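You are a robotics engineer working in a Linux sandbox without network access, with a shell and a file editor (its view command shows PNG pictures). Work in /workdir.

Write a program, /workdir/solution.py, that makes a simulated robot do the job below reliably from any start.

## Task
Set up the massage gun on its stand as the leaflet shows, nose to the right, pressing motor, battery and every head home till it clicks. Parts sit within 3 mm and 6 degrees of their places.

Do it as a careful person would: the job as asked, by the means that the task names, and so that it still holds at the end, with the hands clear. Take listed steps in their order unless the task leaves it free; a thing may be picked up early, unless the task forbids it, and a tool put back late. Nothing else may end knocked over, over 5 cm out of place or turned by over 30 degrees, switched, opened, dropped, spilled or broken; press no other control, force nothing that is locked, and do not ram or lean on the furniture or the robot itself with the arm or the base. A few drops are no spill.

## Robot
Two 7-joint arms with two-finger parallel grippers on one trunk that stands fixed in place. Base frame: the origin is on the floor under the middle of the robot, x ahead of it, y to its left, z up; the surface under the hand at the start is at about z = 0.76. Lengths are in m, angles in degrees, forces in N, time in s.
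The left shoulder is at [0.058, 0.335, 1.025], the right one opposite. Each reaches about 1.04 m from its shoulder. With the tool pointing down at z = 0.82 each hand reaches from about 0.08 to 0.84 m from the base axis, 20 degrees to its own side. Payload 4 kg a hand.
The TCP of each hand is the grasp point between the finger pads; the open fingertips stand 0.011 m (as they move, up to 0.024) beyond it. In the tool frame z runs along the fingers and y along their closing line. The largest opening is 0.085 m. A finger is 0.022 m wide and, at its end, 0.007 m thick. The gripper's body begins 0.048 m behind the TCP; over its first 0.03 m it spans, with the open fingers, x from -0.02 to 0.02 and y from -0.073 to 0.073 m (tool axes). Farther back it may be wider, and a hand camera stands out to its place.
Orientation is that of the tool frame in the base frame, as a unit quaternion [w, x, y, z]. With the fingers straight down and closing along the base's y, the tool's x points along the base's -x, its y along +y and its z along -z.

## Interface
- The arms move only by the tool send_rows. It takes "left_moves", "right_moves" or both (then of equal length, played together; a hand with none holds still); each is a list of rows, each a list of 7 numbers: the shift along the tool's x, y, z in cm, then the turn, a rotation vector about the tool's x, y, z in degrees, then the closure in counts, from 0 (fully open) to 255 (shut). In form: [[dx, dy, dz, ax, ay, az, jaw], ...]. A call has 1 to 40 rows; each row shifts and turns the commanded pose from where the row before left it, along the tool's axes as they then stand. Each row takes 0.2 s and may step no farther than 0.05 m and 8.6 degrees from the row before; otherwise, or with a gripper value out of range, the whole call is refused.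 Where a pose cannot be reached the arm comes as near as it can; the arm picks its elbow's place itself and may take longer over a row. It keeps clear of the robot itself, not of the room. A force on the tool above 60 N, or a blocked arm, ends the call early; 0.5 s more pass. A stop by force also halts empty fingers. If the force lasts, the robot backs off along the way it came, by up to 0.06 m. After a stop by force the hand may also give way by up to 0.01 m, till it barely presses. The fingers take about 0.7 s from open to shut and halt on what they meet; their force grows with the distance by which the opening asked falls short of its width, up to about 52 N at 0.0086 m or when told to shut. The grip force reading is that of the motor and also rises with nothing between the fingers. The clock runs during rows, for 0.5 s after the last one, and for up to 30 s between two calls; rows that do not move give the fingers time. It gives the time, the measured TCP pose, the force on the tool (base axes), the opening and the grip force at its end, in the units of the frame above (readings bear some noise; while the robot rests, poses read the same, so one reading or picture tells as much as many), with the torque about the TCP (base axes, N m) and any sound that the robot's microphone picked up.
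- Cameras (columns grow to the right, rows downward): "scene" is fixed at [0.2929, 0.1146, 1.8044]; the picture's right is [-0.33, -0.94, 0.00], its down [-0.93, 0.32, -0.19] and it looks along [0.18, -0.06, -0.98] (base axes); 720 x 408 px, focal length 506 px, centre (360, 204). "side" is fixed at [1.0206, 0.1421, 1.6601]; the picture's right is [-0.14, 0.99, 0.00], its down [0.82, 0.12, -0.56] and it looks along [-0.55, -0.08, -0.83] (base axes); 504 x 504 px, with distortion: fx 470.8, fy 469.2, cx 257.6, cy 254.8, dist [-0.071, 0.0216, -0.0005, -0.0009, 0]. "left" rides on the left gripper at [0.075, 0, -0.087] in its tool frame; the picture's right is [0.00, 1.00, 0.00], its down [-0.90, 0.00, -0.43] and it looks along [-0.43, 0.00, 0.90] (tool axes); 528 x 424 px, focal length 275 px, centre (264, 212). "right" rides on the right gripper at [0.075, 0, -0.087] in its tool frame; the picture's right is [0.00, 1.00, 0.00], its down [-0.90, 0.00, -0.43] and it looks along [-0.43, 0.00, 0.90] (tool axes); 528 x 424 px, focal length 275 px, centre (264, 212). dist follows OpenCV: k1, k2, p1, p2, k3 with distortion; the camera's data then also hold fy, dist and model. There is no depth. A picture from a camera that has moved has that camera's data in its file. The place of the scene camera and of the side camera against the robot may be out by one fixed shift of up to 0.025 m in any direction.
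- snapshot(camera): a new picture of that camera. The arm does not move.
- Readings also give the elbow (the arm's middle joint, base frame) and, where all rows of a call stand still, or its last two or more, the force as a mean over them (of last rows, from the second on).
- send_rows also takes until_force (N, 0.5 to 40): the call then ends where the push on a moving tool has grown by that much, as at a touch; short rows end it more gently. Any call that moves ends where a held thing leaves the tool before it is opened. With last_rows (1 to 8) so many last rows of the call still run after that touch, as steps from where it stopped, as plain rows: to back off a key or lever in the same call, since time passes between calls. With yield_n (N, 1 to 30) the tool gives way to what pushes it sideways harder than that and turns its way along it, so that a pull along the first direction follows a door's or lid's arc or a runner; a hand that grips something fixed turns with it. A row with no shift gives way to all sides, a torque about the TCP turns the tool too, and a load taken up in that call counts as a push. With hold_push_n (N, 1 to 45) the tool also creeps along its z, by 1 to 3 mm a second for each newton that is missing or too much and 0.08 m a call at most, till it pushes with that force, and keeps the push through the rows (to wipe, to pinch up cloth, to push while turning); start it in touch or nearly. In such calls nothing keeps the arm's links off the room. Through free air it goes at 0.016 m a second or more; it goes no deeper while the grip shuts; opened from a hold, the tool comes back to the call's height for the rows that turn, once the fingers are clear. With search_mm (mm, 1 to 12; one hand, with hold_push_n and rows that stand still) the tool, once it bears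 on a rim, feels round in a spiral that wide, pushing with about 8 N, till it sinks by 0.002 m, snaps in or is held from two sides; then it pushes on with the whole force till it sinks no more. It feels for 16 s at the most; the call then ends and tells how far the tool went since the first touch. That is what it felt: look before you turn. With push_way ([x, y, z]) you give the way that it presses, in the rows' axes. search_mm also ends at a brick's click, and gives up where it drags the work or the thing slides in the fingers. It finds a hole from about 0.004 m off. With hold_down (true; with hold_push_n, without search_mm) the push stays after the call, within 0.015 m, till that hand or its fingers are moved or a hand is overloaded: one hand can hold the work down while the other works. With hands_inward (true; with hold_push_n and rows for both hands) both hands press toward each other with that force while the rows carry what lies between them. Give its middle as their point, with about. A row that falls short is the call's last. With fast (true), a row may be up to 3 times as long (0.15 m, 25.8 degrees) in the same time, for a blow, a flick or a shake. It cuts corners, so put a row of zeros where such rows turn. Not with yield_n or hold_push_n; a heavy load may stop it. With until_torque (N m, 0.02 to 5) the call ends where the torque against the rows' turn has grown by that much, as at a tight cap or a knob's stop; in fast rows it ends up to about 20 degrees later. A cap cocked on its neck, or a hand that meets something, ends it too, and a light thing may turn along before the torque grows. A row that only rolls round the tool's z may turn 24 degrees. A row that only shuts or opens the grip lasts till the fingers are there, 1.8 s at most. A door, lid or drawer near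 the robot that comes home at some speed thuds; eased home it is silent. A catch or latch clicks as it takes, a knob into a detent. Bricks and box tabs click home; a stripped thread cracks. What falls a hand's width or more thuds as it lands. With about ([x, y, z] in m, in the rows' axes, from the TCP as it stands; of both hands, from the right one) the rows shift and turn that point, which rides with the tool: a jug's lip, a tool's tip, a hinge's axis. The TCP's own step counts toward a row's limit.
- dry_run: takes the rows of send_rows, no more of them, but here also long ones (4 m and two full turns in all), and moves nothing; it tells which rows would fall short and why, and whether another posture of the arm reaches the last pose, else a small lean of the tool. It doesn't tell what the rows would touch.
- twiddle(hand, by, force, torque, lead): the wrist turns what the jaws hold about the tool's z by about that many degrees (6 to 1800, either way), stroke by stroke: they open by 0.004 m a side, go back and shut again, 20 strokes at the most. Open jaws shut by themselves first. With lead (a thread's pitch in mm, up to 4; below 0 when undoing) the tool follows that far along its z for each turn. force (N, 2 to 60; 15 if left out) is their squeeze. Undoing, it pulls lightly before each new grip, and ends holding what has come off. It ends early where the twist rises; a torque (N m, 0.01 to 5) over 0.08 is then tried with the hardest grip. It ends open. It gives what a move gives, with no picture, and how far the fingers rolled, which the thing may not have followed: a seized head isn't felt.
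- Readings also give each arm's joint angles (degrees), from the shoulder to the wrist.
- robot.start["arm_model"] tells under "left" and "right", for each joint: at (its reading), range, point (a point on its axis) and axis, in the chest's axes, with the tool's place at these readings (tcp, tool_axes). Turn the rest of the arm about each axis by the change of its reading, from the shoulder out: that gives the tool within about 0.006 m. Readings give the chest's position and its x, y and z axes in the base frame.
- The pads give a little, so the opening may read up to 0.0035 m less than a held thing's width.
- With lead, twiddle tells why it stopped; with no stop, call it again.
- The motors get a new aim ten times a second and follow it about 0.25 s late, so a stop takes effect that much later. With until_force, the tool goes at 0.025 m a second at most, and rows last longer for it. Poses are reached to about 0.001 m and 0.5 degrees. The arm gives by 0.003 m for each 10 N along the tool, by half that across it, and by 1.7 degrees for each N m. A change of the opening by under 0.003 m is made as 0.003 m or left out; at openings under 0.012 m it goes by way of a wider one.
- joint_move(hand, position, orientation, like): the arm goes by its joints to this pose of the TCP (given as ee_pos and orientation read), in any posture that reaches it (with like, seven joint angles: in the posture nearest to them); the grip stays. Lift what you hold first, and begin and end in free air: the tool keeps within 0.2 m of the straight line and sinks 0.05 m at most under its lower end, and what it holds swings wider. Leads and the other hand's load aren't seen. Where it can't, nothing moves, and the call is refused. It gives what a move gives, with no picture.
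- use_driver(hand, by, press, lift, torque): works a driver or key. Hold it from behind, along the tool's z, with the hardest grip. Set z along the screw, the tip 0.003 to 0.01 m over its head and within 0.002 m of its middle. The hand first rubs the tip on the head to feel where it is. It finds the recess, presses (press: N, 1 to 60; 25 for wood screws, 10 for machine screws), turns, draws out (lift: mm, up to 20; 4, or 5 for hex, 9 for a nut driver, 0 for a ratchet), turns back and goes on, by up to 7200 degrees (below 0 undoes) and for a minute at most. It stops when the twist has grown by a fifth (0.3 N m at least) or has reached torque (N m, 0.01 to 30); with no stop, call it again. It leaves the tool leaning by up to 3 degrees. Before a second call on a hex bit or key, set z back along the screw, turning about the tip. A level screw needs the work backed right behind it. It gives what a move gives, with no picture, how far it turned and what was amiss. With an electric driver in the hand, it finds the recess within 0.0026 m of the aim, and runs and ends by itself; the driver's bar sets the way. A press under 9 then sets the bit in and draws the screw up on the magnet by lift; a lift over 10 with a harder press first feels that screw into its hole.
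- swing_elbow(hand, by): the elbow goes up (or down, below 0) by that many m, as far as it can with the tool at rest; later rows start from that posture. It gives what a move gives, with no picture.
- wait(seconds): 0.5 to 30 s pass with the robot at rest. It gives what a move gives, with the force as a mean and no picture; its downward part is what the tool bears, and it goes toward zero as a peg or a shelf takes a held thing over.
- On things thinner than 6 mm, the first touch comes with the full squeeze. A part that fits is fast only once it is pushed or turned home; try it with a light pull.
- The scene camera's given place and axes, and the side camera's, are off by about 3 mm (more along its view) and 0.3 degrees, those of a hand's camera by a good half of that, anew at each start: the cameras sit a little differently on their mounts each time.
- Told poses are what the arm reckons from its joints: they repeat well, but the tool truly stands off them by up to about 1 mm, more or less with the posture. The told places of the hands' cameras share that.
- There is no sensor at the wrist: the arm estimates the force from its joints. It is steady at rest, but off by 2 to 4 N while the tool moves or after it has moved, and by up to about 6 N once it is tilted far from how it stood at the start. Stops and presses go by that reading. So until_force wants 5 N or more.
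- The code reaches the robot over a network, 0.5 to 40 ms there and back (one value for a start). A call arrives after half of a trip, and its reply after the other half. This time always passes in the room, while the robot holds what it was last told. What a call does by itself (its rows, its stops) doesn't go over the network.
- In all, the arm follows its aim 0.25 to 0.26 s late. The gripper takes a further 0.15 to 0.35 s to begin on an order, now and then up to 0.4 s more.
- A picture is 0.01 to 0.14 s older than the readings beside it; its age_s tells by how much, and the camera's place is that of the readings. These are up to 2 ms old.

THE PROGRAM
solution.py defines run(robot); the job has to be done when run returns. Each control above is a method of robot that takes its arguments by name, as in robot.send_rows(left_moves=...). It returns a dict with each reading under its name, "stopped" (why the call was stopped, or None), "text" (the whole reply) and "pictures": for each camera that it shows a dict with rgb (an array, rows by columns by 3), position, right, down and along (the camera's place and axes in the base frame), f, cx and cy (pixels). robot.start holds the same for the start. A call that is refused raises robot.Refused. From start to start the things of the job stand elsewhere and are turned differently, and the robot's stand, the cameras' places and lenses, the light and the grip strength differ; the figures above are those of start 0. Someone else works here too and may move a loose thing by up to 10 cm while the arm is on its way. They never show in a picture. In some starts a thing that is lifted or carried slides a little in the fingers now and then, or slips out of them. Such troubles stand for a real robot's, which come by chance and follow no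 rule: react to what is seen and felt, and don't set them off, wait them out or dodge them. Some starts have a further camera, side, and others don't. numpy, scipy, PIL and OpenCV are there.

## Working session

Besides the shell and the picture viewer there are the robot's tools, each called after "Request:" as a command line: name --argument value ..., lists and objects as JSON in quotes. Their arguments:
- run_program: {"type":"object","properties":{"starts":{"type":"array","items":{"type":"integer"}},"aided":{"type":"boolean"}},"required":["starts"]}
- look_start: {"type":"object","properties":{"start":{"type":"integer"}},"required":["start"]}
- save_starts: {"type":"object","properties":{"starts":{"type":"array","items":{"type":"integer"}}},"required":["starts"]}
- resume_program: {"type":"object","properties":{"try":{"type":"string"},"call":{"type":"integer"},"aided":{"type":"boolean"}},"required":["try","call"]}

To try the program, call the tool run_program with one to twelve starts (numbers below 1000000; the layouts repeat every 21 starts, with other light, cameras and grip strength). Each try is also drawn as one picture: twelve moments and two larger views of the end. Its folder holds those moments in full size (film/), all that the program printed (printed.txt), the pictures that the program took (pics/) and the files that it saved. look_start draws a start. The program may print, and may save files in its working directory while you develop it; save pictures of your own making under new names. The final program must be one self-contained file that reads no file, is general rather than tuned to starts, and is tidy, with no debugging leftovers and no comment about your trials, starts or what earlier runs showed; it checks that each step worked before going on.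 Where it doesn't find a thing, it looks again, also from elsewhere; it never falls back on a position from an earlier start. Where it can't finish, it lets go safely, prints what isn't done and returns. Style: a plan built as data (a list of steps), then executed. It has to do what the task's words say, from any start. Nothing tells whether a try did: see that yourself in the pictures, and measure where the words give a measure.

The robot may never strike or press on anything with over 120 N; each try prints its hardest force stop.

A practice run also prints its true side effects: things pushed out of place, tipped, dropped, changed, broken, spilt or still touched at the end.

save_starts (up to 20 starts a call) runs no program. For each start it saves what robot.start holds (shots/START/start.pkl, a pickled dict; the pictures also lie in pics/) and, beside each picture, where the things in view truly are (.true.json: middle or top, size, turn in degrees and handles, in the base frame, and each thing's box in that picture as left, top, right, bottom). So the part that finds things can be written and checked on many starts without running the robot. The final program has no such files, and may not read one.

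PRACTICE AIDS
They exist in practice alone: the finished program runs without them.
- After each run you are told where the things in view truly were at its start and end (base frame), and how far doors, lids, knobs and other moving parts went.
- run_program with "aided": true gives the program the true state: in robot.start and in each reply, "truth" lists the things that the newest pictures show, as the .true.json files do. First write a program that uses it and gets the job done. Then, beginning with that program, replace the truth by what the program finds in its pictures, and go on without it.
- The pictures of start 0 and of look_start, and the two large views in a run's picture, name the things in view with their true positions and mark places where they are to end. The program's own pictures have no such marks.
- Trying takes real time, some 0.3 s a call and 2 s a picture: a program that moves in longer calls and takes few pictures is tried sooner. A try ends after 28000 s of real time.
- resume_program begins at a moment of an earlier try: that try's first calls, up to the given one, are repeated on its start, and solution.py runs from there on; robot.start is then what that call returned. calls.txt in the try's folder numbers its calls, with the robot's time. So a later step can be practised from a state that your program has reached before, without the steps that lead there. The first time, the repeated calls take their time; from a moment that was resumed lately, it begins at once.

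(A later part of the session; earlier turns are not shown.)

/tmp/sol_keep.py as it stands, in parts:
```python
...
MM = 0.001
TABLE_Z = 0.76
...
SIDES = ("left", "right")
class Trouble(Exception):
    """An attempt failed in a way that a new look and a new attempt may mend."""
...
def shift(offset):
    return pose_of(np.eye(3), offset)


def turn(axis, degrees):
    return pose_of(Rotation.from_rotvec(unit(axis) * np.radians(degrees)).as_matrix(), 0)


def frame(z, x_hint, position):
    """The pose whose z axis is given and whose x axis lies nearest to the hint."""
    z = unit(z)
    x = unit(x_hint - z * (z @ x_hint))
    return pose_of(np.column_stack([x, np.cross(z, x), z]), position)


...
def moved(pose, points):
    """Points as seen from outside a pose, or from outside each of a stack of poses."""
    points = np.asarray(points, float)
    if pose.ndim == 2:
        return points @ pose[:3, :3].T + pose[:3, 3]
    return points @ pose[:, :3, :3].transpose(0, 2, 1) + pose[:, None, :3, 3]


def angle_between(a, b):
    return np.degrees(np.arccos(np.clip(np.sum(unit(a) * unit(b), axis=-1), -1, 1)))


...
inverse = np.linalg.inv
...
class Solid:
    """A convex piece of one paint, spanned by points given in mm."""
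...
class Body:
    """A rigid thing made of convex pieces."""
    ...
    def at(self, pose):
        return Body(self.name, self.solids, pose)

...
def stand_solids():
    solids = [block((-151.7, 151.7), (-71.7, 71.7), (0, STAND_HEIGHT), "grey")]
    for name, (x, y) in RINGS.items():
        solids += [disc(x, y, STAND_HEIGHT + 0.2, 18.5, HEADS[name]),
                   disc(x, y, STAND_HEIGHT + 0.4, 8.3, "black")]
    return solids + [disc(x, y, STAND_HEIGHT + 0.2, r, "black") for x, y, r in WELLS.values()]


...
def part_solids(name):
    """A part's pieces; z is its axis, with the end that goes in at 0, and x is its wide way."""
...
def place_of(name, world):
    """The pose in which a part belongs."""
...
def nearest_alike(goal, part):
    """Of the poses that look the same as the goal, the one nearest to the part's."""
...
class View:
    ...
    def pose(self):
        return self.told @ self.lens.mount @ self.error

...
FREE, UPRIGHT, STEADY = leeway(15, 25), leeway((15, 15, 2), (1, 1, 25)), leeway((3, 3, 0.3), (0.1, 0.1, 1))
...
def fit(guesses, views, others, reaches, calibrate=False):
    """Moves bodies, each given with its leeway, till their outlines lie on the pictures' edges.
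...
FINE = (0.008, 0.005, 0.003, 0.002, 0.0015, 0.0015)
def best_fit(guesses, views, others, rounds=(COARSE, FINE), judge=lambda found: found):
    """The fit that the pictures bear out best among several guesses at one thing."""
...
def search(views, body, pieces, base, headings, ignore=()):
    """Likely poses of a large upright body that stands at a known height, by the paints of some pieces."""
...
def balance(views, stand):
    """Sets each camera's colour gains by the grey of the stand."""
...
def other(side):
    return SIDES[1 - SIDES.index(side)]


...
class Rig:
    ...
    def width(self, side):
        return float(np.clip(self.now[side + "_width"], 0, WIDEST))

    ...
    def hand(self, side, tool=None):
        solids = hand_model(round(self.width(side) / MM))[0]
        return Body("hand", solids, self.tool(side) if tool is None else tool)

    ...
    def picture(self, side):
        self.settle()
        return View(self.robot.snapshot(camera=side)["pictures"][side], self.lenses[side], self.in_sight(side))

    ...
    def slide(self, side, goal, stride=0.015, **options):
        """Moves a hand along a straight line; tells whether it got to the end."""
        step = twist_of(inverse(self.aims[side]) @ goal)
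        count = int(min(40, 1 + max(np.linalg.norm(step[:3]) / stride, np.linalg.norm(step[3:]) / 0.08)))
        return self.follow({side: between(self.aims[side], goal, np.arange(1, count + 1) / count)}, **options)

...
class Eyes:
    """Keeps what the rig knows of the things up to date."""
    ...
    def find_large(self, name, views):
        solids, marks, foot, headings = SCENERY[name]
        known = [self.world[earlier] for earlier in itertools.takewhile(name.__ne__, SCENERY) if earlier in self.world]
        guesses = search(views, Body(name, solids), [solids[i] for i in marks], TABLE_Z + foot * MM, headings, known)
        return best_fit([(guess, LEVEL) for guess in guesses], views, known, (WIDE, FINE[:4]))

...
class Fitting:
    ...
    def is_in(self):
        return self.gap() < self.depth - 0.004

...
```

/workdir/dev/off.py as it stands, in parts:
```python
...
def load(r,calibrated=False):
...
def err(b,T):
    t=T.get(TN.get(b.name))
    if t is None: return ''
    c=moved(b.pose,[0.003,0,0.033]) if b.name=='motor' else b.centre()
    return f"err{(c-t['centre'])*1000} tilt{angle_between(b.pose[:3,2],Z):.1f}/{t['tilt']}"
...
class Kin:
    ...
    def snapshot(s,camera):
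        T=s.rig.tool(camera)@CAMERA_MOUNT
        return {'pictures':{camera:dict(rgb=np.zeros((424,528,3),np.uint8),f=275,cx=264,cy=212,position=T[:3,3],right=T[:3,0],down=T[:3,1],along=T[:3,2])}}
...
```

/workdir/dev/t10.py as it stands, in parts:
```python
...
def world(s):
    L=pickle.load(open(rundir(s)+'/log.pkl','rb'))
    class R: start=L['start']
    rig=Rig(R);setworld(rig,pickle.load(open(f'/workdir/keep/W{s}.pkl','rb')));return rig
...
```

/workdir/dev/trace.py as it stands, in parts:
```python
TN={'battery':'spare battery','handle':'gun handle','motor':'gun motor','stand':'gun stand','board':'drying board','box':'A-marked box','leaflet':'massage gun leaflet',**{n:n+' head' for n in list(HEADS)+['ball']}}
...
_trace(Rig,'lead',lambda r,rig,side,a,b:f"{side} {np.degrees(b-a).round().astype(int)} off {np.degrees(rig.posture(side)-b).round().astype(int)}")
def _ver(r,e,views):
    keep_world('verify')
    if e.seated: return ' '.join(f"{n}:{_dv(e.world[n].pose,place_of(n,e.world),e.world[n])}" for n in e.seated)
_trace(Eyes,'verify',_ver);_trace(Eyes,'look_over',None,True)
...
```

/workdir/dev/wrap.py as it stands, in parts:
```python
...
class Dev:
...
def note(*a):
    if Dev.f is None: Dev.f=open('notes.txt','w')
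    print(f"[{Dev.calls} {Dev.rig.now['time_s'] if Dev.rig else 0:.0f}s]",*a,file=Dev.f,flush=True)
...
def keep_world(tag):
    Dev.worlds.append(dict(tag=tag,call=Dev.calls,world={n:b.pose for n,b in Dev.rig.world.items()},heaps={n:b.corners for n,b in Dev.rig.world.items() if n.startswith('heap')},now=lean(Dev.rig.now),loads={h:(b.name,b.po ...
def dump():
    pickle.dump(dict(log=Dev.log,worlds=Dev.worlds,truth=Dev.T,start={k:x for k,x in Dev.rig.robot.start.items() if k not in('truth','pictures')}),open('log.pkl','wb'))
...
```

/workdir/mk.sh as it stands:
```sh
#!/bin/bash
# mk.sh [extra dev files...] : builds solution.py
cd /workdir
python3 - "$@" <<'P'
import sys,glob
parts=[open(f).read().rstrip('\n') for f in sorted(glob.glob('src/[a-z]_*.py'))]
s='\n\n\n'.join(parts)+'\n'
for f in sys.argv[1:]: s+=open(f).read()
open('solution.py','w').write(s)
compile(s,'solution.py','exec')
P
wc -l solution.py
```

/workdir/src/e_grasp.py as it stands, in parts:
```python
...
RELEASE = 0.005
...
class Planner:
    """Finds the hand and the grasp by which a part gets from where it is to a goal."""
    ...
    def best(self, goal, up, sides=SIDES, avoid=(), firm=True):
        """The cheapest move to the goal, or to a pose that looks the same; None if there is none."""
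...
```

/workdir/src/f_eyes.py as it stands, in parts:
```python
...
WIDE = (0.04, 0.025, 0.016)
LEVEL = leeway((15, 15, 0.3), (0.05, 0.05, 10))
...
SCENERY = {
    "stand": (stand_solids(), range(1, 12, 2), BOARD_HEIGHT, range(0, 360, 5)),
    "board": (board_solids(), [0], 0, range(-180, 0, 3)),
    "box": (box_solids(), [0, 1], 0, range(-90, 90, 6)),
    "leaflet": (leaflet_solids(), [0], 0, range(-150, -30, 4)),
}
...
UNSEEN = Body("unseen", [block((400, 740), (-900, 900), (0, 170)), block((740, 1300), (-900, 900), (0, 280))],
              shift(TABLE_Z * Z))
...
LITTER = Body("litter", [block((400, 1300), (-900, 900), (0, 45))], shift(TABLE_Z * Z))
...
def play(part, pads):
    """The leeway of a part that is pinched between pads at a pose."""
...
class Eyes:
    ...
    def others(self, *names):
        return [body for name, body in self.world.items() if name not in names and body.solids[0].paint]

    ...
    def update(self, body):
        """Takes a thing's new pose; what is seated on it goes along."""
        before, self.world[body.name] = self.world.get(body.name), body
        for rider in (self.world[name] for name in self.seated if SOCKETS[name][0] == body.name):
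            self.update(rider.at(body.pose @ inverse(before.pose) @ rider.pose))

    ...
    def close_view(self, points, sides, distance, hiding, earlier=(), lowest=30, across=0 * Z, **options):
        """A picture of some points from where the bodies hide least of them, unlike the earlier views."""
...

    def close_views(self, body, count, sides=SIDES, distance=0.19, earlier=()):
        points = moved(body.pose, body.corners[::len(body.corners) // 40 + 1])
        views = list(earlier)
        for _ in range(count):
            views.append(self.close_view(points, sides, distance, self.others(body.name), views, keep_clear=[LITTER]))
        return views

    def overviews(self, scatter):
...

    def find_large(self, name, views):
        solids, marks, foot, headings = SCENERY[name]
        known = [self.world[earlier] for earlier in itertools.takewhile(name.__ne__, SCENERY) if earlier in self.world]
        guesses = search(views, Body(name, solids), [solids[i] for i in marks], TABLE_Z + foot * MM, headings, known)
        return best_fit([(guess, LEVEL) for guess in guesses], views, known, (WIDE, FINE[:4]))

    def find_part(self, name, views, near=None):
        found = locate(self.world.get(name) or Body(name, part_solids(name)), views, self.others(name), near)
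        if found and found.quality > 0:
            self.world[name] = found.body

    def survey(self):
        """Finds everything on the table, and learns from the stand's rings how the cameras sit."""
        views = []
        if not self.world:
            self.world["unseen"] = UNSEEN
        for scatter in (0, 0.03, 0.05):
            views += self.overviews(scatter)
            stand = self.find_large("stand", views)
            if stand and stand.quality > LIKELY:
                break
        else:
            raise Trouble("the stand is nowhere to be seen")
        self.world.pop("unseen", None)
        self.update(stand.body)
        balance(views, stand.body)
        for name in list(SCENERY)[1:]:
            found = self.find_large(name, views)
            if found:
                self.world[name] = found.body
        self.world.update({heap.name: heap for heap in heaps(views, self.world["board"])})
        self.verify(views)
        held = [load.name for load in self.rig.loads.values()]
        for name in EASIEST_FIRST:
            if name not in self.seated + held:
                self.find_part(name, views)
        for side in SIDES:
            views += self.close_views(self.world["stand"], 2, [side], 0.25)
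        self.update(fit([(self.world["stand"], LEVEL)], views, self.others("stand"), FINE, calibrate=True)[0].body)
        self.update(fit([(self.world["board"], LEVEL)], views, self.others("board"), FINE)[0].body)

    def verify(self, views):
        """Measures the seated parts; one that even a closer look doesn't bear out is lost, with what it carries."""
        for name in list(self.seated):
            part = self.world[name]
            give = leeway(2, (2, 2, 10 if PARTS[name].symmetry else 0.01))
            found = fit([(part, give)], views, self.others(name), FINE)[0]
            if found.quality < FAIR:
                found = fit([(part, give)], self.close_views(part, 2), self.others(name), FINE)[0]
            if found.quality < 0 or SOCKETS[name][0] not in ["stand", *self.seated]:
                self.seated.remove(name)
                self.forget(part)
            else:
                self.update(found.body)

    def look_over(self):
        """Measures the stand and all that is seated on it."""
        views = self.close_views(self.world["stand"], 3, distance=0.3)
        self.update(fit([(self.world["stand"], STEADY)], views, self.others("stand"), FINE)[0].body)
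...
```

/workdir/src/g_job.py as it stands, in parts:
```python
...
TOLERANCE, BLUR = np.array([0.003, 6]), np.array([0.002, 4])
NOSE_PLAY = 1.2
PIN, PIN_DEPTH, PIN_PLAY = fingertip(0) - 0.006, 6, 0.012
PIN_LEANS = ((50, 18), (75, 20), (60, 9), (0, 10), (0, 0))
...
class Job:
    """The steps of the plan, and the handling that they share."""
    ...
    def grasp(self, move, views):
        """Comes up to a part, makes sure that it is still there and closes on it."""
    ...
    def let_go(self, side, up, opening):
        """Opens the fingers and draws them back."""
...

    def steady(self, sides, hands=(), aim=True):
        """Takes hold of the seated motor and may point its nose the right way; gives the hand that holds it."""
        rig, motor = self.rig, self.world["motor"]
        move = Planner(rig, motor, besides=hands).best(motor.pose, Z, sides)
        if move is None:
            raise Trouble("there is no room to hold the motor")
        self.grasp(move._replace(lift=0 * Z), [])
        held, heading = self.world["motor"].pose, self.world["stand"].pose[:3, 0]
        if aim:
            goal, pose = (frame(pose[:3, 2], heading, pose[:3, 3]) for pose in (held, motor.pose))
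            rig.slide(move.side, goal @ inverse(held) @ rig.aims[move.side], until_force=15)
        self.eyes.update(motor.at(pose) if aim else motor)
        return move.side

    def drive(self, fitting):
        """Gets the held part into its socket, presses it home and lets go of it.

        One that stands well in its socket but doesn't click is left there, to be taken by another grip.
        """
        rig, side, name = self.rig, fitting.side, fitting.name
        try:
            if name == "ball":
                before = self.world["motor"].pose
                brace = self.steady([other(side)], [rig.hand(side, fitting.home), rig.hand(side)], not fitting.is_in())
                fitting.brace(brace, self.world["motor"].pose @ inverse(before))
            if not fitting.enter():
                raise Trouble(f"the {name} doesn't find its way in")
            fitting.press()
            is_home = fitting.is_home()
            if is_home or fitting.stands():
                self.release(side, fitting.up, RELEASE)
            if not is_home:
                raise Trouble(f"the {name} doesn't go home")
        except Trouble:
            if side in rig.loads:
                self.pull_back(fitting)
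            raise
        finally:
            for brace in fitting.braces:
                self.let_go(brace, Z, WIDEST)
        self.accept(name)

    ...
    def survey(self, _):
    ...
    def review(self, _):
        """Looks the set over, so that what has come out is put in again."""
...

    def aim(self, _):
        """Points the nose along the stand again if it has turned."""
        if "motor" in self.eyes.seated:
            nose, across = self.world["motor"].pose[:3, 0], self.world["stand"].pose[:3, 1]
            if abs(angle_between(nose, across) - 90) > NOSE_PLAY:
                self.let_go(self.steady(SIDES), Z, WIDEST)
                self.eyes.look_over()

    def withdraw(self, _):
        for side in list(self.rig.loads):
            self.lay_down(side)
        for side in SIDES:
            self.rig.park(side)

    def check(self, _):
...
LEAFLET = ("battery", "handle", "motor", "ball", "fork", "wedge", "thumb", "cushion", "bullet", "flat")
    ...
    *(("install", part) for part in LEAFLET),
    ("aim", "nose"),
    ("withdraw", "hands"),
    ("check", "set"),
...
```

View /workdir/v/a.png

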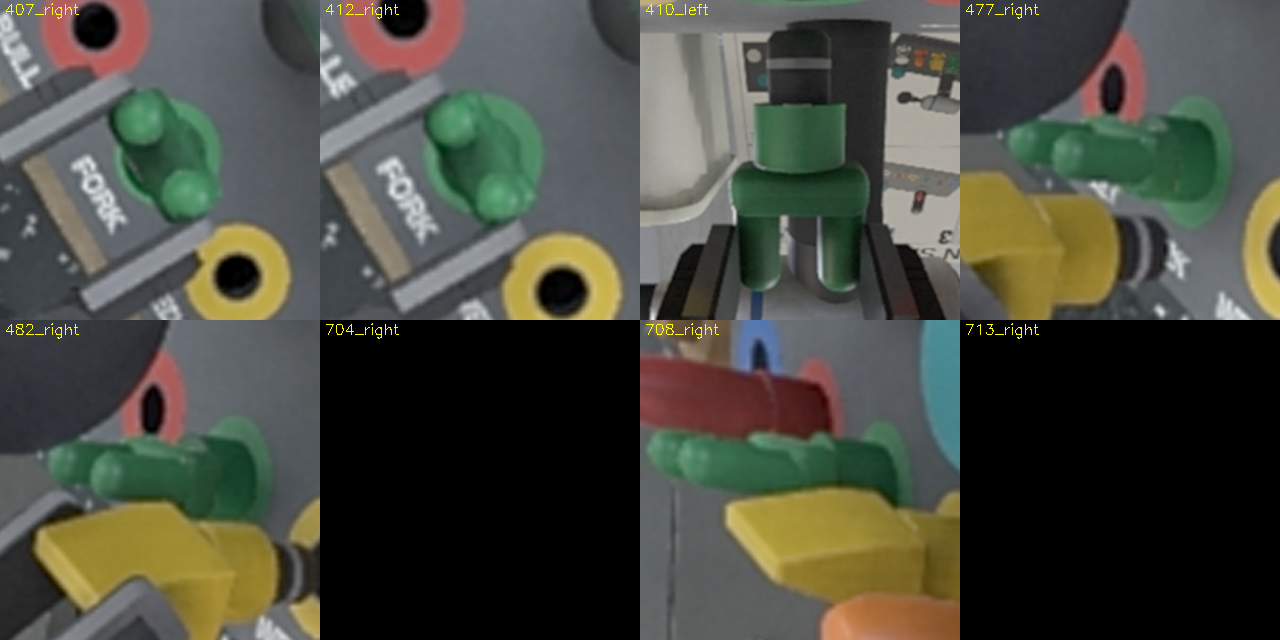

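```bash
cd /workdir; python3 - <<'P'
f='src/g_job.py'
s=open(f).read()
def between(a,b,new):
    global s
    s=s[:s.index(a)]+new+s[s.index(b):]
def rep(a,b):
    global s
    assert s.count(a)==1,a
    s=s.replace(a,b)
between('    def steady(self','    def drive(self','''    def steady(self, name, sides, hands=(), aim=True):
        """Takes hold of a seated part and may turn it to its heading; gives the hand that holds it."""
        rig, part = self.rig, self.world[name]
        heading = nearest_alike(place_of(name, self.world), part)[:3, 0]
        goal = frame(part.pose[:3, 2], heading, part.pose[:3, 3]) if aim else part.pose
        move = Planner(rig, part, besides=hands).best(goal, Z, sides)
        if move is None:
            raise Trouble(f"there is no room to hold the {name}")
        self.grasp(move._replace(lift=0 * Z), [])
        if aim:
            held = self.world[name].pose
            turning = frame(held[:3, 2], heading, held[:3, 3]) @ inverse(held)
            rig.slide(move.side, turning @ rig.aims[move.side], until_force=15)
        self.eyes.update(part.at(goal))
        return move.side

''')
rep('''                before = self.world["motor"].pose
                brace = self.steady([other(side)], [rig.hand(side, fitting.home), rig.hand(side)], not fitting.is_in())
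''','''                before, hands = self.world["motor"].pose, [rig.hand(side, fitting.home), rig.hand(side)]
                brace = self.steady("motor", [other(side)], hands, not fitting.is_in())
''')
between('    def aim(self','    def withdraw(self','''    def is_turned(self, name):
        """Whether a seated part is off its heading by more than its play."""
        return name in self.eyes.seated and PLAY[name] < abs(
            angle_between(self.world[name].pose[:3, 0], self.world["stand"].pose[:3, 1]) - 90)

    def aim(self, name):
        """Turns a seated part back to its heading if a look from above bears out that it has turned."""
        for _ in range(3):
            if self.is_turned(name):
                self.eyes.look_down_on(name)
            if not self.is_turned(name):
                return
            side = self.steady(name, SIDES)
            self.let_go(side, Z, self.rig.width(side) + RELEASE)
            self.eyes.look_over()
        if self.is_turned(name):
            raise Trouble("it stays turned")

''')
rep('NOSE_PLAY = 1.2\n','''# By how many degrees the parts that have a heading may be off it before they are turned back.
PLAY = {"motor": 1.2, "fork": 3, "wedge": 3, "thumb": 4}
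''')
rep('''    ("aim", "nose"),
''','''    *(("aim", part) for part in PLAY),
''')
open(f,'w').write(s)
f='src/f_eyes.py'
s=open(f).read()
rep('''    def close_views(self, body, count, sides=SIDES, distance=0.19, earlier=()):
        points = moved(body.pose, body.corners[::len(body.corners) // 40 + 1])
        views = list(earlier)
        for _ in range(count):
            views.append(self.close_view(points, sides, distance, self.others(body.name), views, keep_clear=[LITTER]))
        return views
''','''    def close_views(self, body, count, sides=SIDES, distance=0.19, lowest=30):
        points, hiding = moved(body.pose, body.corners[::len(body.corners) // 40 + 1]), self.others(body.name)
        views = []
        for _ in range(count):
            views.append(self.close_view(points, sides, distance, hiding, views, lowest, keep_clear=[LITTER]))
        return views
''')
rep('''    def verify(self, views):
        """Measures the seated parts; one that even a closer look doesn't bear out is lost, with what it carries."""
        for name in list(self.seated):
''','''    def verify(self, views, names):
        """Measures seated parts; one that even a closer look doesn't bear out is lost, with what it carries."""
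        for name in list(names):
''')
rep('''        self.verify(views)
        held =''','''        self.verify(views, self.seated)
        held =''')
rep('''        self.verify(views)

    def search_near''','''        self.verify(views, self.seated)

    def look_down_on(self, name):
        """Measures one seated part from where its heading shows best."""
        views = self.close_views(self.world[name], 3, lowest=60)
        self.update(fit([(self.world["stand"], STEADY)], views, self.others("stand"), FINE)[0].body)
        self.verify(views, [name])

    def search_near''')
open(f,'w').write(s)
f='dev/trace.py'
s=open(f).read()
rep('def _ver(r,e,views):','def _ver(r,e,views,names):')
rep('for n in e.seated)','for n in names if n in e.seated)')
open(f,'w').write(s)
P
grep -n 'close_views(' src/*.py | cut -c1-150
cat > dev/x_twist.py <<'P'

def run(robot):
    job=Job(robot)
    try:
        job.survey(0)
        w=job.world
        for n in LEAFLET:
            w[n]=Body(n,part_solids(n),place_of(n,w));job.homed.add(n);job.eyes.seated.append(n)
        yaw=lambda n:np.degrees(np.arctan2(w[n].pose[1,0],w[n].pose[0,0]))
        def show(t): note(t,*(f"{n} {yaw(n):.1f}/{Dev.T[TN[n]]['yaw']} z{Dev.T[TN[n]]['centre'][2]}" for n in ('stand',*PLAY)))
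        job.review(0);show('review')
        for n in PLAY: job.eyes.look_down_on(n);show('down '+n)
        call=job.rig.call
        def c(control,**k):
            r=call(control,**k)
            if control=='send_rows': note('   rows',k.get('until_force'),[(h,np.round(r[h+'_moment'],2),np.round(r[h+'_contact_force'],0),round(r[h+'_width']*1000,1)) for h in SIDES if h+'_moves' in k])
            return r
        job.rig.call=c
        for n in PLAY:
            try: job.aim(n)
            except Trouble: pass
            show('aim '+n)
        job.withdraw(0);job.check(0)
    except Exception: note(traceback.format_exc());print('EXC')
    keep_world('end');dump()
P
./mk.sh dev/wrap.py dev/trace.py dev/x_twist.py; tail -2 runs/032_start73474/calls.txt
```

```text
src/f_eyes.py:84:    def close_views(self, body, count, sides=SIDES, distance=0.19, lowest=30):
src/f_eyes.py:137:            views += self.close_views(self.world["stand"], 2, [side], 0.25)
src/f_eyes.py:148:                found = fit([(part, give)], self.close_views(part, 2), self.others(name), FINE)[0]
src/f_eyes.py:157:        views = self.close_views(self.world["stand"], 3, distance=0.3)
src/f_eyes.py:163:        views = self.close_views(self.world[name], 3, lowest=60)
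src/f_eyes.py:170:            self.find_part(name, self.close_views(area, 3, distance=0.34), self.last_seen[name])
src/f_eyes.py:184:                views = self.close_views(guess, 2)
src/f_eyes.py:205:        views = self.close_views(self.world["stand"], 3, distance=0.27)
2517 solution.py
718 1067.5 s joint_move
719 1069.1 s joint_move
```

Request:
resume_program --try "032_start73474" --call 719 --aided true

```text
start 73474: the program ran to its end; ended at 1194 s after 90 calls; force stops 0; side effects: none; picture: runs/033_start73474/film.png
truly, at the start (base frame, m): gun stand middle [0.617, -0.02, 0.79], turned -90.0 degrees; gun handle middle [0.56, -0.24, 0.836], turned 95.0 degrees; gun motor middle [0.564, 0.239, 0.819], turned -90.0 degrees; spare battery middle [0.841, -0.365, 0.779], turned 156.0 degrees; flat head middle [0.642, -0.23, 0.808], turned 0.0 degrees; bullet head middle [0.642, -0.31, 0.817], turned 0.0 degrees; fork head middle [0.519, -0.334, 0.777], turned -174.0 degrees; wedge head middle [0.642, 0.27, 0.814], turned 0.0 degrees; thumb head middle [0.717, 0.19, 0.814], turned 0.0 degrees; cushion head middle [0.642, 0.19, 0.812], turned 0.0 degrees; ball head middle [0.717, 0.27, 0.818], turned 0.0 degrees; grey latch tongue middle [0.773, -0.174, 0.904], turned to 0.0 degrees (shut 0.0, open 20.0); A-marked box front latch middle [0.783, -0.174, 0.911], turned to 165.0 degrees (shut 0.0, open 165.0); drying board middle [0.642, -0.02, 0.779], turned -90.0 degrees
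truly, at the end (base frame, m): gun stand middle [0.618, -0.02, 0.79], turned -90.0 degrees; gun handle middle [0.654, 0.02, 0.842], turned 157.0 degrees; gun motor middle [0.654, 0.017, 0.925], turned -89.0 degrees; spare battery middle [0.654, -0.125, 0.816], turned 80.0 degrees; flat head middle [0.584, 0.105, 0.816], turned 27.0 degrees; bullet head middle [0.584, 0.055, 0.825], turned 67.0 degrees; fork head middle [0.584, 0.005, 0.825], turned 106.0 degrees; wedge head middle [0.584, -0.045, 0.822], turned -90.0 degrees; thumb head middle [0.584, -0.096, 0.823], turned 87.0 degrees; cushion head middle [0.584, -0.145, 0.82], turned -31.0 degrees; ball head middle [0.656, -0.08, 0.932], turned 180.0 degrees; red gym shorts middle [0.652, 0.466, 0.79], its own corners (two of the hem, then the upper outer ends) [[0.608, 0.353, 0.785], [0.581, 0.468, 0.761], [0.728, 0.502, 0.762], [0.628, 0.332, 0.767]], the middle of its top edge [0.775, 0.431, 0.776], 19% lying open; kitchen scale tare button middle [0.807, 0.56, 0.779], slid to -0.0 (shut 0.0, open 0.002); grey latch tongue middle [0.773, -0.174, 0.904], turned to 0.0 degrees (shut 0.0, open 20.0); A-marked box front latch middle [0.783, -0.174, 0.911], turned to 165.0 degrees (shut 0.0, open 165.0)
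truly, parts that move: grey latch tongue turns from 0 (shut) to 20 (open) degrees: 0 at the start, 0 to 0 on the way, 0 at the end; A-marked box front latch turns from 0 (shut) to 165 (open) degrees: 165 at the start, 165 to 165 on the way, 165 at the end; kitchen scale tare button slides from 0 (shut) to 2 (open) mm: -0 at the start, -0 to -0 on the way, -0 at the end; grey latch tongue turns from 0 (shut) to 20 (open) degrees: 0 at the start, 0 to 0 on the way, 0 at the end; grey latch tongue turns from 0 (shut) to 20 (open) degrees: 0 at the start, 0 to 0 on the way, 0 at the end; collar grip turns from 0 (shut) to 40 (open) degrees: -0 at the start, -0 to -0 on the way, -0 at the end; collar grip turns from 0 (shut) to 40 (open) degrees: -0 at the start, -0 to -0 on the way, -0 at the end; collar grip turns from 0 (shut) to 40 (open) degrees: -0 at the start, -0 to -0 on the way, -0 at the end
EXC
```

```bash
cd /workdir; cut -c1-300 runs/033_start73474/notes.txt
```

```text
[90 1194s] !! the stand is nowhere to be seen
[90 1194s] Traceback (most recent call last):
  File "solution.py", line 2497, in run
    job.survey(0)
    ~~~~~~~~~~^^^
  File "solution.py", line 2462, in w
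    try: return fn(*a)
                ~~^^^^
  File "solution.py", line 2266, in survey
    self.eyes.survey()
    ~~~~~~~~~~~~~~~~^^
  File "solution.py", line 2416, in w
    r=fn(*a,**k)
  File "solution.py", line 1679, in survey
    raise Trouble("the stand is nowhere to be seen")
<run_path>.Trouble: the stand is nowhere to be seen
```

```bash
cd /workdir; for fn in search best_fit; do python3 - $fn <<'P'
import sys,re,glob
for f in sorted(glob.glob('src/*.py')):
    s=open(f).read()
    m=re.search(r'^def '+sys.argv[1]+r'\(.*?(?=^\S)',s+'\nX',re.S|re.M)
    if m: print(m.group(0).rstrip()+'\n')
P
done; sed -n '/^class Solid/,/^def clearance/p' src/a_geometry.py | head -90; grep -n 'LIKELY.*=' src/*.py | head -3; cat > dev/t59.py <<'P'
exec(open('/workdir/dev/off.py').read())
rig,V,L=load('033_start73474');e=Eyes(rig);print(len(V),V[0].rgb.max())
for k in (0,6,12):
    f=e.find_large('stand',V[k:k+6]);print(f and (f.quality,err(f.body,L['truth']),yaw(f.body.pose)))
P
OMP_NUM_THREADS=1 python3 dev/t59.py
```

```text
def search(views, body, pieces, base, headings, ignore=()):
    """Likely poses of a large upright body that stands at a known height, by the paints of some pieces."""
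    size = int(np.linalg.norm(body.high[:2]) / CELL) + 8
    offsets = np.stack(np.meshgrid(*[np.arange(-size, size + 1) * CELL] * 2, [0.0], indexing="ij"), -1)[:, :, 0]
    scores = np.zeros((len(headings), *GRID.shape[:2]), np.float32)
    for solid in pieces:
        low, high = solid.low[2], solid.high[2]
        levels = np.arange(high - min(0.01, (high - low) / 2), low, -0.06)
        for level, layer in zip(levels, paint_maps(views, solid.paint, base + levels, ignore)):
            for score, heading in zip(scores, headings):
                local = offsets @ turn(Z, heading)[:3, :3] + level * Z
                gaps = (local @ solid.normals.T + solid.offsets)[..., np.abs(solid.normals[:, 2]) < 0.9].max(-1)
                inner, outer = (gaps < 0.003) & (gaps > -0.025), (gaps > 0.003) & (gaps < 0.025)
                kernel = (inner / inner.sum() - outer / outer.sum()) / len(levels) / len(pieces)
                score += cv2.filter2D(layer, -1, kernel.astype(np.float32))
    guesses = [body.at(shift(place + base * Z) @ turn(Z, headings[i])) for i, place in peaks(scores, 12, 0.025)]
    return [guess for guess in guesses if guess.solids[0].paint == "wood" or all(
        np.linalg.norm(guess.centre() - known.centre()) > 0.18 for known in ignore)][:8]

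def best_fit(guesses, views, others, rounds=(COARSE, FINE), judge=lambda found: found):
    """The fit that the pictures bear out best among several guesses at one thing."""
    fits = []
    for reaches in rounds:
        fits = [(judge(fit([guess], views, others, reaches)[0]), guess[1]) for guess in guesses]
        fits.sort(key=lambda pair: -pair[0].evidence)
        guesses = [(found.body, give) for found, give in fits[:5]]
    return fits[0][0] if fits else None

class Solid:
    """A convex piece of one paint, spanned by points given in mm."""

    def __init__(self, points, paint=None):
        points = np.asarray(points, float) * MM
        hull = ConvexHull(points)
        self.paint = paint
        self.points = points[hull.vertices]
        self.facets = points[hull.simplices]
        planes = np.unique(hull.equations.round(6), axis=0)
        self.normals, self.offsets = planes[:, :3], planes[:, 3]
        self.low, self.high = self.points.min(0), self.points.max(0)
        self.centre = (self.low + self.high) / 2
        self.radius = np.linalg.norm(self.points - self.centre, axis=1).max()

    def skin(self, spacing):
        """Points all over the surface, about `spacing` apart, corners first."""
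        points = [self.points]
        for corners in self.facets:
            n = int(np.linalg.norm(corners - np.roll(corners, 1, 0), axis=1).max() / spacing * 1.5) + 1
            i, j = np.triu_indices(n + 1)
            points.append(np.column_stack([i, j - i, n - j]) / n @ corners)
        points = np.vstack(points)
        cells = np.round((points - self.centre) / spacing).astype(int)
        return points[np.unique(cells, axis=0, return_index=True)[1]]

    def entry(self, eye, rays):
        """How far along each ray from the eye the piece begins (infinite for a miss)."""
        slope = rays @ self.normals.T
        with np.errstate(divide="ignore", invalid="ignore"):
            cut = -(self.normals @ eye + self.offsets) / slope
        enter = np.where(slope < 0, cut, 0).max(1)
        leave = np.where(slope >= 0, cut, np.inf).min(1)
        return np.where(enter < leave, enter, np.inf)


def block(xs, ys, zs, paint=None):
    return Solid(list(itertools.product(xs, ys, zs)), paint)


def lathe(profile, paint=None, pose=np.eye(4), squash=1.0, sides=32):
    """A round piece from (radius, height) pairs; the pose's position is in mm."""
    angles = np.arange(sides) * 2 * np.pi / sides
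    stretch = 1 + (np.pi / sides) ** 2 / 3
    points = [(r * stretch * np.cos(a), r * stretch * squash * np.sin(a), z)
              for r, z in profile for a in angles]
    return Solid(moved(pose, points), paint)


def dome(radius, centre, half_height, start=0, steps=6):
    """The profile of an ellipsoid, from the latitude `start` up to its pole."""
    return [(radius * np.cos(a), centre + half_height * np.sin(a))
            for a in np.radians(np.linspace(start, 90, steps + 1))]


class Body:
    """A rigid thing made of convex pieces."""

    def __init__(self, name, solids, pose=None):
        self.name, self.solids, self.pose = name, solids, pose
        self.low = np.min([s.low for s in solids], axis=0)
        self.high = np.max([s.high for s in solids], axis=0)
        self.middle = (self.low + self.high) / 2
        self.corners = np.vstack([s.points for s in solids])

    def at(self, pose):
        return Body(self.name, self.solids, pose)

    def centre(self):
        return moved(self.pose, self.middle)

    def bounds(self):
        corners = moved(self.pose, list(itertools.product(*zip(self.low, self.high))))
        return corners.min(0), corners.max(0)

    def gaps(self, points, reach):
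        """A lower bound of each point's distance; beyond `reach` it isn't worked out."""
        gaps = np.full(len(points), np.inf)
        near = np.flatnonzero(within(points, *self.bounds, reach))
        local = (points[near] - self.pose[:3, 3]) @ self.pose[:3, :3]
        for solid in self.solids if len(near) else []:
            close = within(local, solid.low, solid.high, reach)
            if close.any():
                gap = (solid.normals @ local[close].T + solid.offsets[:, None]).max(0)
                gaps[near[close]] = np.minimum(gaps[near[close]], gap)
        return gaps

    def entries(self, eye, rays):
        """For each piece, how far along each ray it begins."""
src/c_vision.py:260:CERTAIN, FAIR, LIKELY = 0.5, 0.3, 0.15
18 0.9411765
(np.float64(-0.07692343303178133), 'err[-0.52 -0.09  1.02] tilt0.0/0', np.float64(-89.89194825499641))
(np.float64(-0.09846213292649508), 'err[-0.32  0.31  0.86] tilt0.0/0', np.float64(-89.89583170669582))
(np.float64(-0.0587139442398323), 'err[-0.31 -0.32  0.78] tilt0.0/0', np.float64(-89.86455525751887))
```

```bash
cd /workdir; for fn in balance heaps; do python3 - $fn <<'P'
import sys,re,glob
for f in sorted(glob.glob('src/*.py')):
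    s=open(f).read()
    m=re.search(r'^def '+sys.argv[1]+r'\(.*?(?=^\S)',s+'\nX',re.S|re.M)
    if m: print(m.group(0).rstrip()+'\n')
P
done; sed -n '/^class Lens/,/^def /p' src/c_vision.py | head -90
```

```text
def balance(views, stand):
    """Sets each camera's colour gains by the grey of the stand."""
    spots = moved(stand.pose, [(x * MM, 0, STAND_HEIGHT * MM) for x in range(-140, 141, 10)])
    for lens in {view.lens for view in views}:
        lens.gains = np.ones(3, np.float32)
        greys = np.vstack([view.overhead(view.rgb, spots[None])[0] for view in views if view.lens is lens])
        greys = greys[(greys.max(1) < 0.9) & (greys.min(1) > 0.1)]
        if len(greys) > 10:
            lens.gains = np.float32(STAND_TINT / np.median(greys / greys.mean(1, keepdims=True), axis=0))

def heaps(views, board):
    """Large coloured things beside the board, such as cloth, as blocks to keep off."""
    found = []
    for paint in ("red", "blue", "green"):
        patches = (paint_maps(views, paint, [TABLE_Z + 0.03])[0] > 0.55).astype(np.uint8)
        patches[covered(board)] = 0
        count, labels = cv2.connectedComponents(cv2.morphologyEx(patches, cv2.MORPH_OPEN, np.ones((3, 3))))
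        for cells in (GRID[labels == label] / MM for label in range(1, count)):
            if len(cells) * CELL ** 2 > 0.006:
                middle = cells.mean(0)
                points = np.vstack([cells, cells + 70 * Z, middle + 0.7 * (cells - middle) + 115 * Z])
                found.append(Body(f"heap {len(found)}", [Solid(points)], shift(TABLE_Z * Z)))
    return found

class Lens:
    """What has been learnt about a hand's camera: how it sits and its colour cast."""

    def __init__(self):
        self.mount = np.eye(4)
        self.gains = np.ones(3, np.float32)


class View:
    """A picture, the pose of its camera and the parts of the robot that may be in it."""

    def __init__(self, picture, lens, robot_parts):
        axes = np.column_stack([picture["right"], picture["down"], picture["along"]])
        self.told = pose_of(Rotation.from_matrix(axes).as_matrix(), picture["position"])
        self.lens, self.robot_parts = lens, robot_parts
        self.error = np.eye(4)
        self.rgb = np.asarray(picture["rgb"], np.float32) / 255
        self.size = np.array(self.rgb.shape[1::-1])
        self.focal = picture["f"]
        self.middle = np.array([picture["cx"], picture["cy"]]) - 0.5

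    @property
    def pose(self):
        return self.told @ self.lens.mount @ self.error

    @property
    def eye(self):
        return self.pose[:3, 3]

    def as_told(self, pose):
        """A pose as the arm that carries this camera reckons it."""
        return self.told @ self.lens.mount @ inverse(self.pose) @ pose

    def project(self, points):
        local = moved(inverse(self.pose), points)
        return local[..., :2] / np.maximum(local[..., 2:], 1e-3) * self.focal + self.middle

    def inside(self, pixels, border=3):
        return ((pixels > border) & (pixels < self.size - 1 - border)).all(-1)

    def rays(self, pixels):
        return unit(np.c_[(pixels - self.middle) / self.focal, np.ones(len(pixels))]) @ self.pose[:3, :3].T

    def plain(self):
        """The picture without small bright spots, such as the table's specks."""
        return cv2.morphologyEx(self.rgb, cv2.MORPH_OPEN, cv2.getStructuringElement(cv2.MORPH_ELLIPSE, (9, 9)))

    def specks(self):
        """Where there are bright spots on a dark ground; NaN where the robot is in the way."""
        ground = self.plain.max(-1)
        return self.without_robot(((self.rgb - self.plain).min(-1) > 0.07 + 0.15 * ground) & (ground < 0.55))

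    def colours(self, pixels, plain=False):
        pixels, image = np.clip(pixels, -9, 9999).astype(np.float32), self.plain if plain else self.rgb
        return cv2.remap(image, pixels, None, cv2.INTER_LINEAR, borderMode=cv2.BORDER_REPLICATE) * self.lens.gains

    def mask(self, solids, pose, grow=0):
        """Where in the picture some pieces lie."""
        mask = np.zeros(self.rgb.shape[:2], np.uint8)
        for solid in solids:
            points = moved(pose, solid.points)
            points = points[(points - self.eye) @ self.pose[:3, 2] > 0.02]
            if len(points) > 2:
                cv2.fillConvexPoly(mask, cv2.convexHull(self.project(points).round().astype(np.int32)), 1)
        return cv2.dilate(mask, np.ones((2 * grow + 1,) * 2, np.uint8)) > 0

    def without_robot(self, image):
        image = image.astype(np.float32)
        for body in self.robot_parts:
            image[self.mask(body.solids, body.pose, 3)] = np.nan
        return image

    def overhead(self, image, points):
        """An image that goes with the picture, read at a grid of points; NaN where they are unseen."""
        pixels = np.clip(self.project(points), -9, 9999).astype(np.float32)
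        return cv2.remap(self.without_robot(image), pixels, None, cv2.INTER_LINEAR, borderValue=(np.nan,) * 3)


def first_hits(bodies, eye, rays):
```

```bash
cd /workdir; python3 - <<'P'
f='src/f_eyes.py'
s=open(f).read()
def rep(a,b):
    global s
    assert s.count(a)==1,a
    s=s.replace(a,b)
rep('''    def find_large(self, name, views):
        solids, marks, foot, headings = SCENERY[name]
        known = [self.world[earlier] for earlier in itertools.takewhile(name.__ne__, SCENERY) if earlier in self.world]
        guesses = search(views, Body(name, solids), [solids[i] for i in marks], TABLE_Z + foot * MM, headings, known)
        return best_fit([(guess, LEVEL) for guess in guesses], views, known, (WIDE, FINE[:4]))
''','''    def find_large(self, name, views):
        """The best fit of a piece of the scenery; the stand is looked for with all that is seated on it."""
        solids, marks, foot, headings = SCENERY[name]
        known = [self.world[earlier] for earlier in itertools.takewhile(name.__ne__, SCENERY) if earlier in self.world]
        load = [Solid(moved(inverse(self.world[name].pose) @ self.world[rider].pose, solid.points) / MM, solid.paint)
                for rider in self.seated if name == "stand" for solid in part_solids(rider)]
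        loaded = Body(name, solids + load)
        guesses = search(views, loaded, [solids[i] for i in marks], TABLE_Z + foot * MM, headings, known)
        found = best_fit([(guess, LEVEL) for guess in guesses], views, known, (WIDE, FINE[:4]))
        return found and found._replace(body=Body(name, solids, found.body.pose))
''')
rep('''        balance(views, stand.body)
''','''        if not self.seated:
            balance(views, stand.body)
''')
open(f,'w').write(s)
f='dev/x_twist.py'
s=open(f).read()
rep('''        job.survey(0)
        w=job.world
''','''        w=job.world;t=Dev.T['gun stand'];w['unseen']=UNSEEN
        w['stand']=Body('stand',stand_solids(),shift(np.array([*t['centre'][:2],0.774])+0.03*Y)@turn(Z,t['yaw']+5))
''')
rep("        yaw=lambda","        job.survey(0)\n        yaw=lambda")
rep("job=Job(robot)\n","job=Job(robot);job.rig.picture('left');job.rig.robot.snapshot(camera='scene')\n")
open(f,'w').write(s)
P
cat >> dev/t59.py <<'P'
w=rig.world;w['stand']=f.body.at(shift(0.05*Y)@f.body.pose)
for n in LEAFLET:
    w[n]=Body(n,part_solids(n),place_of(n,w));e.seated.append(n)
    if n in('motor','ball','wedge','cushion','flat') and n=='flat':
      for k in (0,6,12):
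        t=time.time();f=e.find_large('stand',V[k:k+6]);print(n,f and (f.quality,err(f.body,L['truth']),yaw(f.body.pose)),time.time()-t)
P
OMP_NUM_THREADS=1 python3 dev/t59.py; ./mk.sh dev/wrap.py dev/trace.py dev/x_twist.py
```

```text
18 0.9411765
(np.float64(-0.07692343303178133), 'err[-0.52 -0.09  1.02] tilt0.0/0', np.float64(-89.89194825499641))
(np.float64(-0.09846213292649508), 'err[-0.32  0.31  0.86] tilt0.0/0', np.float64(-89.89583170669582))
(np.float64(-0.0587139442398323), 'err[-0.31 -0.32  0.78] tilt0.0/0', np.float64(-89.86455525751887))
flat (np.float64(0.507988378903448), 'err[-0.03 -0.18  1.95] tilt0.1/0', np.float64(-89.8301010630902)) 5.928525686264038
flat (np.float64(0.4967918667899217), 'err[0.11 0.27 1.67] tilt0.1/0', np.float64(-89.85293426318499)) 5.927804946899414
flat (np.float64(0.47002019614388024), 'err[ 0.2  -0.37  1.28] tilt0.1/0', np.float64(-89.82965026397692)) 5.426699638366699
2524 solution.py
```

Request:
resume_program --try "032_start73474" --call 719 --aided true

```text
start 73474: the program ran to its end; ended at 1276 s after 153 calls; force stops 0; side effects: none; picture: runs/034_start73474/film.png
truly, at the start (base frame, m): gun stand middle [0.617, -0.02, 0.79], turned -90.0 degrees; gun handle middle [0.56, -0.24, 0.836], turned 95.0 degrees; gun motor middle [0.564, 0.239, 0.819], turned -90.0 degrees; spare battery middle [0.841, -0.365, 0.779], turned 156.0 degrees; flat head middle [0.642, -0.23, 0.808], turned 0.0 degrees; bullet head middle [0.642, -0.31, 0.817], turned 0.0 degrees; fork head middle [0.519, -0.334, 0.777], turned -174.0 degrees; wedge head middle [0.642, 0.27, 0.814], turned 0.0 degrees; thumb head middle [0.717, 0.19, 0.814], turned 0.0 degrees; cushion head middle [0.642, 0.19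, 0.812], turned 0.0 degrees; ball head middle [0.717, 0.27, 0.818], turned 0.0 degrees; grey latch tongue middle [0.773, -0.174, 0.904], turned to 0.0 degrees (shut 0.0, open 20.0); A-marked box front latch middle [0.783, -0.174, 0.911], turned to 165.0 degrees (shut 0.0, open 165.0); drying board middle [0.642, -0.02, 0.779], turned -90.0 degrees
truly, at the end (base frame, m): gun stand middle [0.618, -0.02, 0.79], turned -90.0 degrees; gun handle middle [0.654, 0.02, 0.842], turned 157.0 degrees; gun motor middle [0.654, 0.017, 0.925], turned -89.0 degrees; flat head middle [0.584, 0.105, 0.816], turned 27.0 degrees; bullet head middle [0.584, 0.055, 0.825], turned 67.0 degrees; fork head middle [0.584, 0.005, 0.825], turned 106.0 degrees; wedge head middle [0.584, -0.045, 0.822], turned -90.0 degrees; thumb head middle [0.584, -0.096, 0.823], turned 87.0 degrees; cushion head middle [0.584, -0.145, 0.82], turned -31.0 degrees; ball head middle [0.656, -0.08, 0.932], turned 180.0 degrees; red gym shorts middle [0.652, 0.466, 0.79], its own corners (two of the hem, then the upper outer ends) [[0.608, 0.353, 0.785], [0.581, 0.468, 0.761], [0.728, 0.502, 0.762], [0.628, 0.332, 0.767]], the middle of its top edge [0.775, 0.431, 0.776], 19% lying open
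truly, parts that move: grey latch tongue turns from 0 (shut) to 20 (open) degrees: 0 at the start, 0 to 0 on the way, 0 at the end; A-marked box front latch turns from 0 (shut) to 165 (open) degrees: 165 at the start, 165 to 165 on the way, 165 at the end; kitchen scale tare button slides from 0 (shut) to 2 (open) mm: -0 at the start, -0 to -0 on the way, -0 at the end
EXC
```

```bash
cd /workdir; cut -c1-260 runs/034_start73474/notes.txt
```

```text
[35 1114s] verify battery:0.4mm 0.2deg handle:1.5mm 0.6deg motor:2.9mm 1.4deg ball:0.8mm 1.0deg fork:1.9mm 13.0deg wedge:2.2mm 1.6deg thumb:2.5mm 0.8deg cushion:1.6mm 0.7deg bullet:1.7mm 0.5deg flat:1.6mm 0.4deg
[77 1179s] verify battery:1.3mm 0.4deg handle:1.0mm 0.9deg motor:1.4mm 1.5deg ball:0.8mm 0.6deg fork:1.0mm 17.0deg wedge:0.3mm 1.6deg thumb:1.1mm 1.3deg cushion:0.8mm 0.1deg bullet:1.1mm 0.7deg flat:0.8mm 1.0deg
[77 1179s] review stand -90.0/-90.0 z0.79 motor -88.8/-89.0 z0.925 fork -72.9/106.0 z0.825 wedge -88.4/-90.0 z0.822 thumb -91.0/87.0 z0.823
[94 1204s] verify motor:2.0mm 1.4deg
[94 1204s] down motor stand -90.1/-90.0 z0.79 motor -88.9/-89.0 z0.925 fork -73.1/106.0 z0.825 wedge -88.5/-90.0 z0.822 thumb -91.1/87.0 z0.823
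[107 1218s] verify fork:0.7mm 16.4deg
[107 1218s] down fork stand -90.0/-90.0 z0.79 motor -88.9/-89.0 z0.925 fork -73.6/106.0 z0.825 wedge -88.5/-90.0 z0.822 thumb -91.1/87.0 z0.823
[120 1234s] verify wedge:0.6mm 0.7deg
[120 1234s] down wedge stand -90.0/-90.0 z0.79 motor -88.9/-89.0 z0.925 fork -73.6/106.0 z0.825 wedge -89.3/-90.0 z0.822 thumb -91.1/87.0 z0.823
[134 1251s] verify thumb:1.9mm 2.7deg
[134 1251s] down thumb stand -90.0/-90.0 z0.79 motor -88.9/-89.0 z0.925 fork -73.6/106.0 z0.825 wedge -89.3/-90.0 z0.822 thumb -92.5/87.0 z0.823
[134 1251s] aim motor stand -90.0/-90.0 z0.79 motor -88.9/-89.0 z0.925 fork -73.6/106.0 z0.825 wedge -89.3/-90.0 z0.822 thumb -92.5/87.0 z0.823
[149 1269s] verify fork:0.9mm 16.4deg
[149 1269s] !! there is no room to hold the fork
[149 1269s] aim fork stand -90.0/-90.0 z0.79 motor -88.9/-89.0 z0.925 fork -73.7/106.0 z0.825 wedge -89.3/-90.0 z0.822 thumb -92.5/87.0 z0.823
[149 1269s] aim wedge stand -90.0/-90.0 z0.79 motor -88.9/-89.0 z0.925 fork -73.7/106.0 z0.825 wedge -89.3/-90.0 z0.822 thumb -92.5/87.0 z0.823
[149 1269s] aim thumb stand -90.0/-90.0 z0.79 motor -88.9/-89.0 z0.925 fork -73.7/106.0 z0.825 wedge -89.3/-90.0 z0.822 thumb -92.5/87.0 z0.823
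[153 1276s] !! out of place: fork
[153 1276s] Traceback (most recent call last):
  File "solution.py", line 2522, in run
    job.withdraw(0);job.check(0)
                    ~~~~~~~~~^^^
  File "solution.py", line 2468, in w
    try: return fn(*a)
                ~~^^^^
  File "solution.py", line 2339, in check
    raise Trouble("out of place: " + ", ".join(amiss))
<run_path>.Trouble: out of place: fork
```

```bash
cd /workdir; tail -c 300 solution.py; grep -n -E '^(ANY_WAY|WIDE_WAY|THIN_WAY|FINE_WAY|NECK)|^def (hold|by_faces)' -A7 src/b_models.py | sed -n 1,45p; sed -n 65,78p src/b_models.py
```

```text
_moves' in k])
            return r
        job.rig.call=c
        for n in PLAY:
            try: job.aim(n)
            except Trouble: pass
            show('aim '+n)
        job.withdraw(0);job.check(0)
    except Exception: note(traceback.format_exc());print('EXC')
    keep_world('end');dump()
36:def holders(board):
37-    """What stands up from the board."""
38-    return Body("holders", board.solids[1:], board.pose)
39-
40-
41-def rounded(levels, paint):
42-    """A piece with round corners from (half length, half width, corner radius, height) levels."""
43-    return Solid([(sx * (x - r + r * np.cos(a)), sy * (y - r + r * np.sin(a)), z) for x, y, r, z in levels
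--
100:ANY_WAY, FINE_WAY, WIDE_WAY, THIN_WAY = tuple(range(0, 360, 15)), tuple(range(0, 360, 5)), (90, 270), (0, 180)
101-
102-
103:def hold(height, spins, width, cost=0.0, roll=0, tilts=range(-135, 136, 15)):
104-    return Hold(shift(height * MM * Z) @ turn(X, roll), spins, tilts, width * MM, cost, True)
105-
106-
107:def by_faces(low, high, cost, spins=ANY_WAY, tilts=(0,)):
108-    """Holds in which the jaws close along the part's axis."""
109-    return [hold((low + high) / 2, spins, high - low, cost, roll, tilts)._replace(firm=False) for roll in (90, -90)]
110-
111-
112-# paint, patch: what marks a part out and where; symmetry: the turn about its axis after which it
113-# looks the same (0 if it is round); rests: how it lies when it has fallen over.
114-Kind = namedtuple("Kind", "paint patch symmetry rests holds")
115:NECK = [hold(27, ANY_WAY, 24, 0.5), hold(21, ANY_WAY, 24, 0.6), hold(6, ANY_WAY, 16, 1.0)]
116-PARTS = {
117-    "battery": Kind("teal", (0, 0, 61), 0, [turn(X, 90)],
118-                    [hold(56, ANY_WAY, 37.8), hold(44, ANY_WAY, 37.8), hold(30, FINE_WAY, 37.8),
119-                     hold(14, FINE_WAY, 37.8, 0.4), *by_faces(0, 71.6, 0.6)]),
120-    "handle": Kind("silver", (0, 0, 121), 0, [turn(X, 90)],
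121-                   [hold(96, ANY_WAY, 41.6), hold(75, ANY_WAY, 41.6), hold(40, ANY_WAY, 41.6, 0.3)]),
122-    "motor": Kind("silver", (5, 0, 45), 360, [turn(X, 102), turn(X, -102)],
        return stem + [rounded([(17, 11.1, 1.5, 35), (17, 3.2, 1.5, 67.2)], paint)]
    profile = {
        "flat": [(12, 34), (18.9, 42), (18.9, 54), (17.4, 55.8)],
        "bullet": [(11, 34), (11, 52.5), (9.9, 60), (6.7, 69), (3.9, 72.5), (0, 73.8)],
        "thumb": [(12, 34), (13.3, 42), (14, 50), (13.4, 57), (10.2, 63.5), (7, 66.5), (0, 68)],
        "cushion": [(18, 33.5)] + dome(18, 58, 6, steps=4),
        "ball": dome(23, 53, 23, -60, 10),
    }[name]
    return stem + [lathe(profile, paint, squash=0.76 if name == "thumb" else 1)]


def motor_solids():
    axis = shift([0, 0, NOSE[2]]) @ ALONG_X
    return [lathe([(20, 0), (20, 24)], "black"),
```

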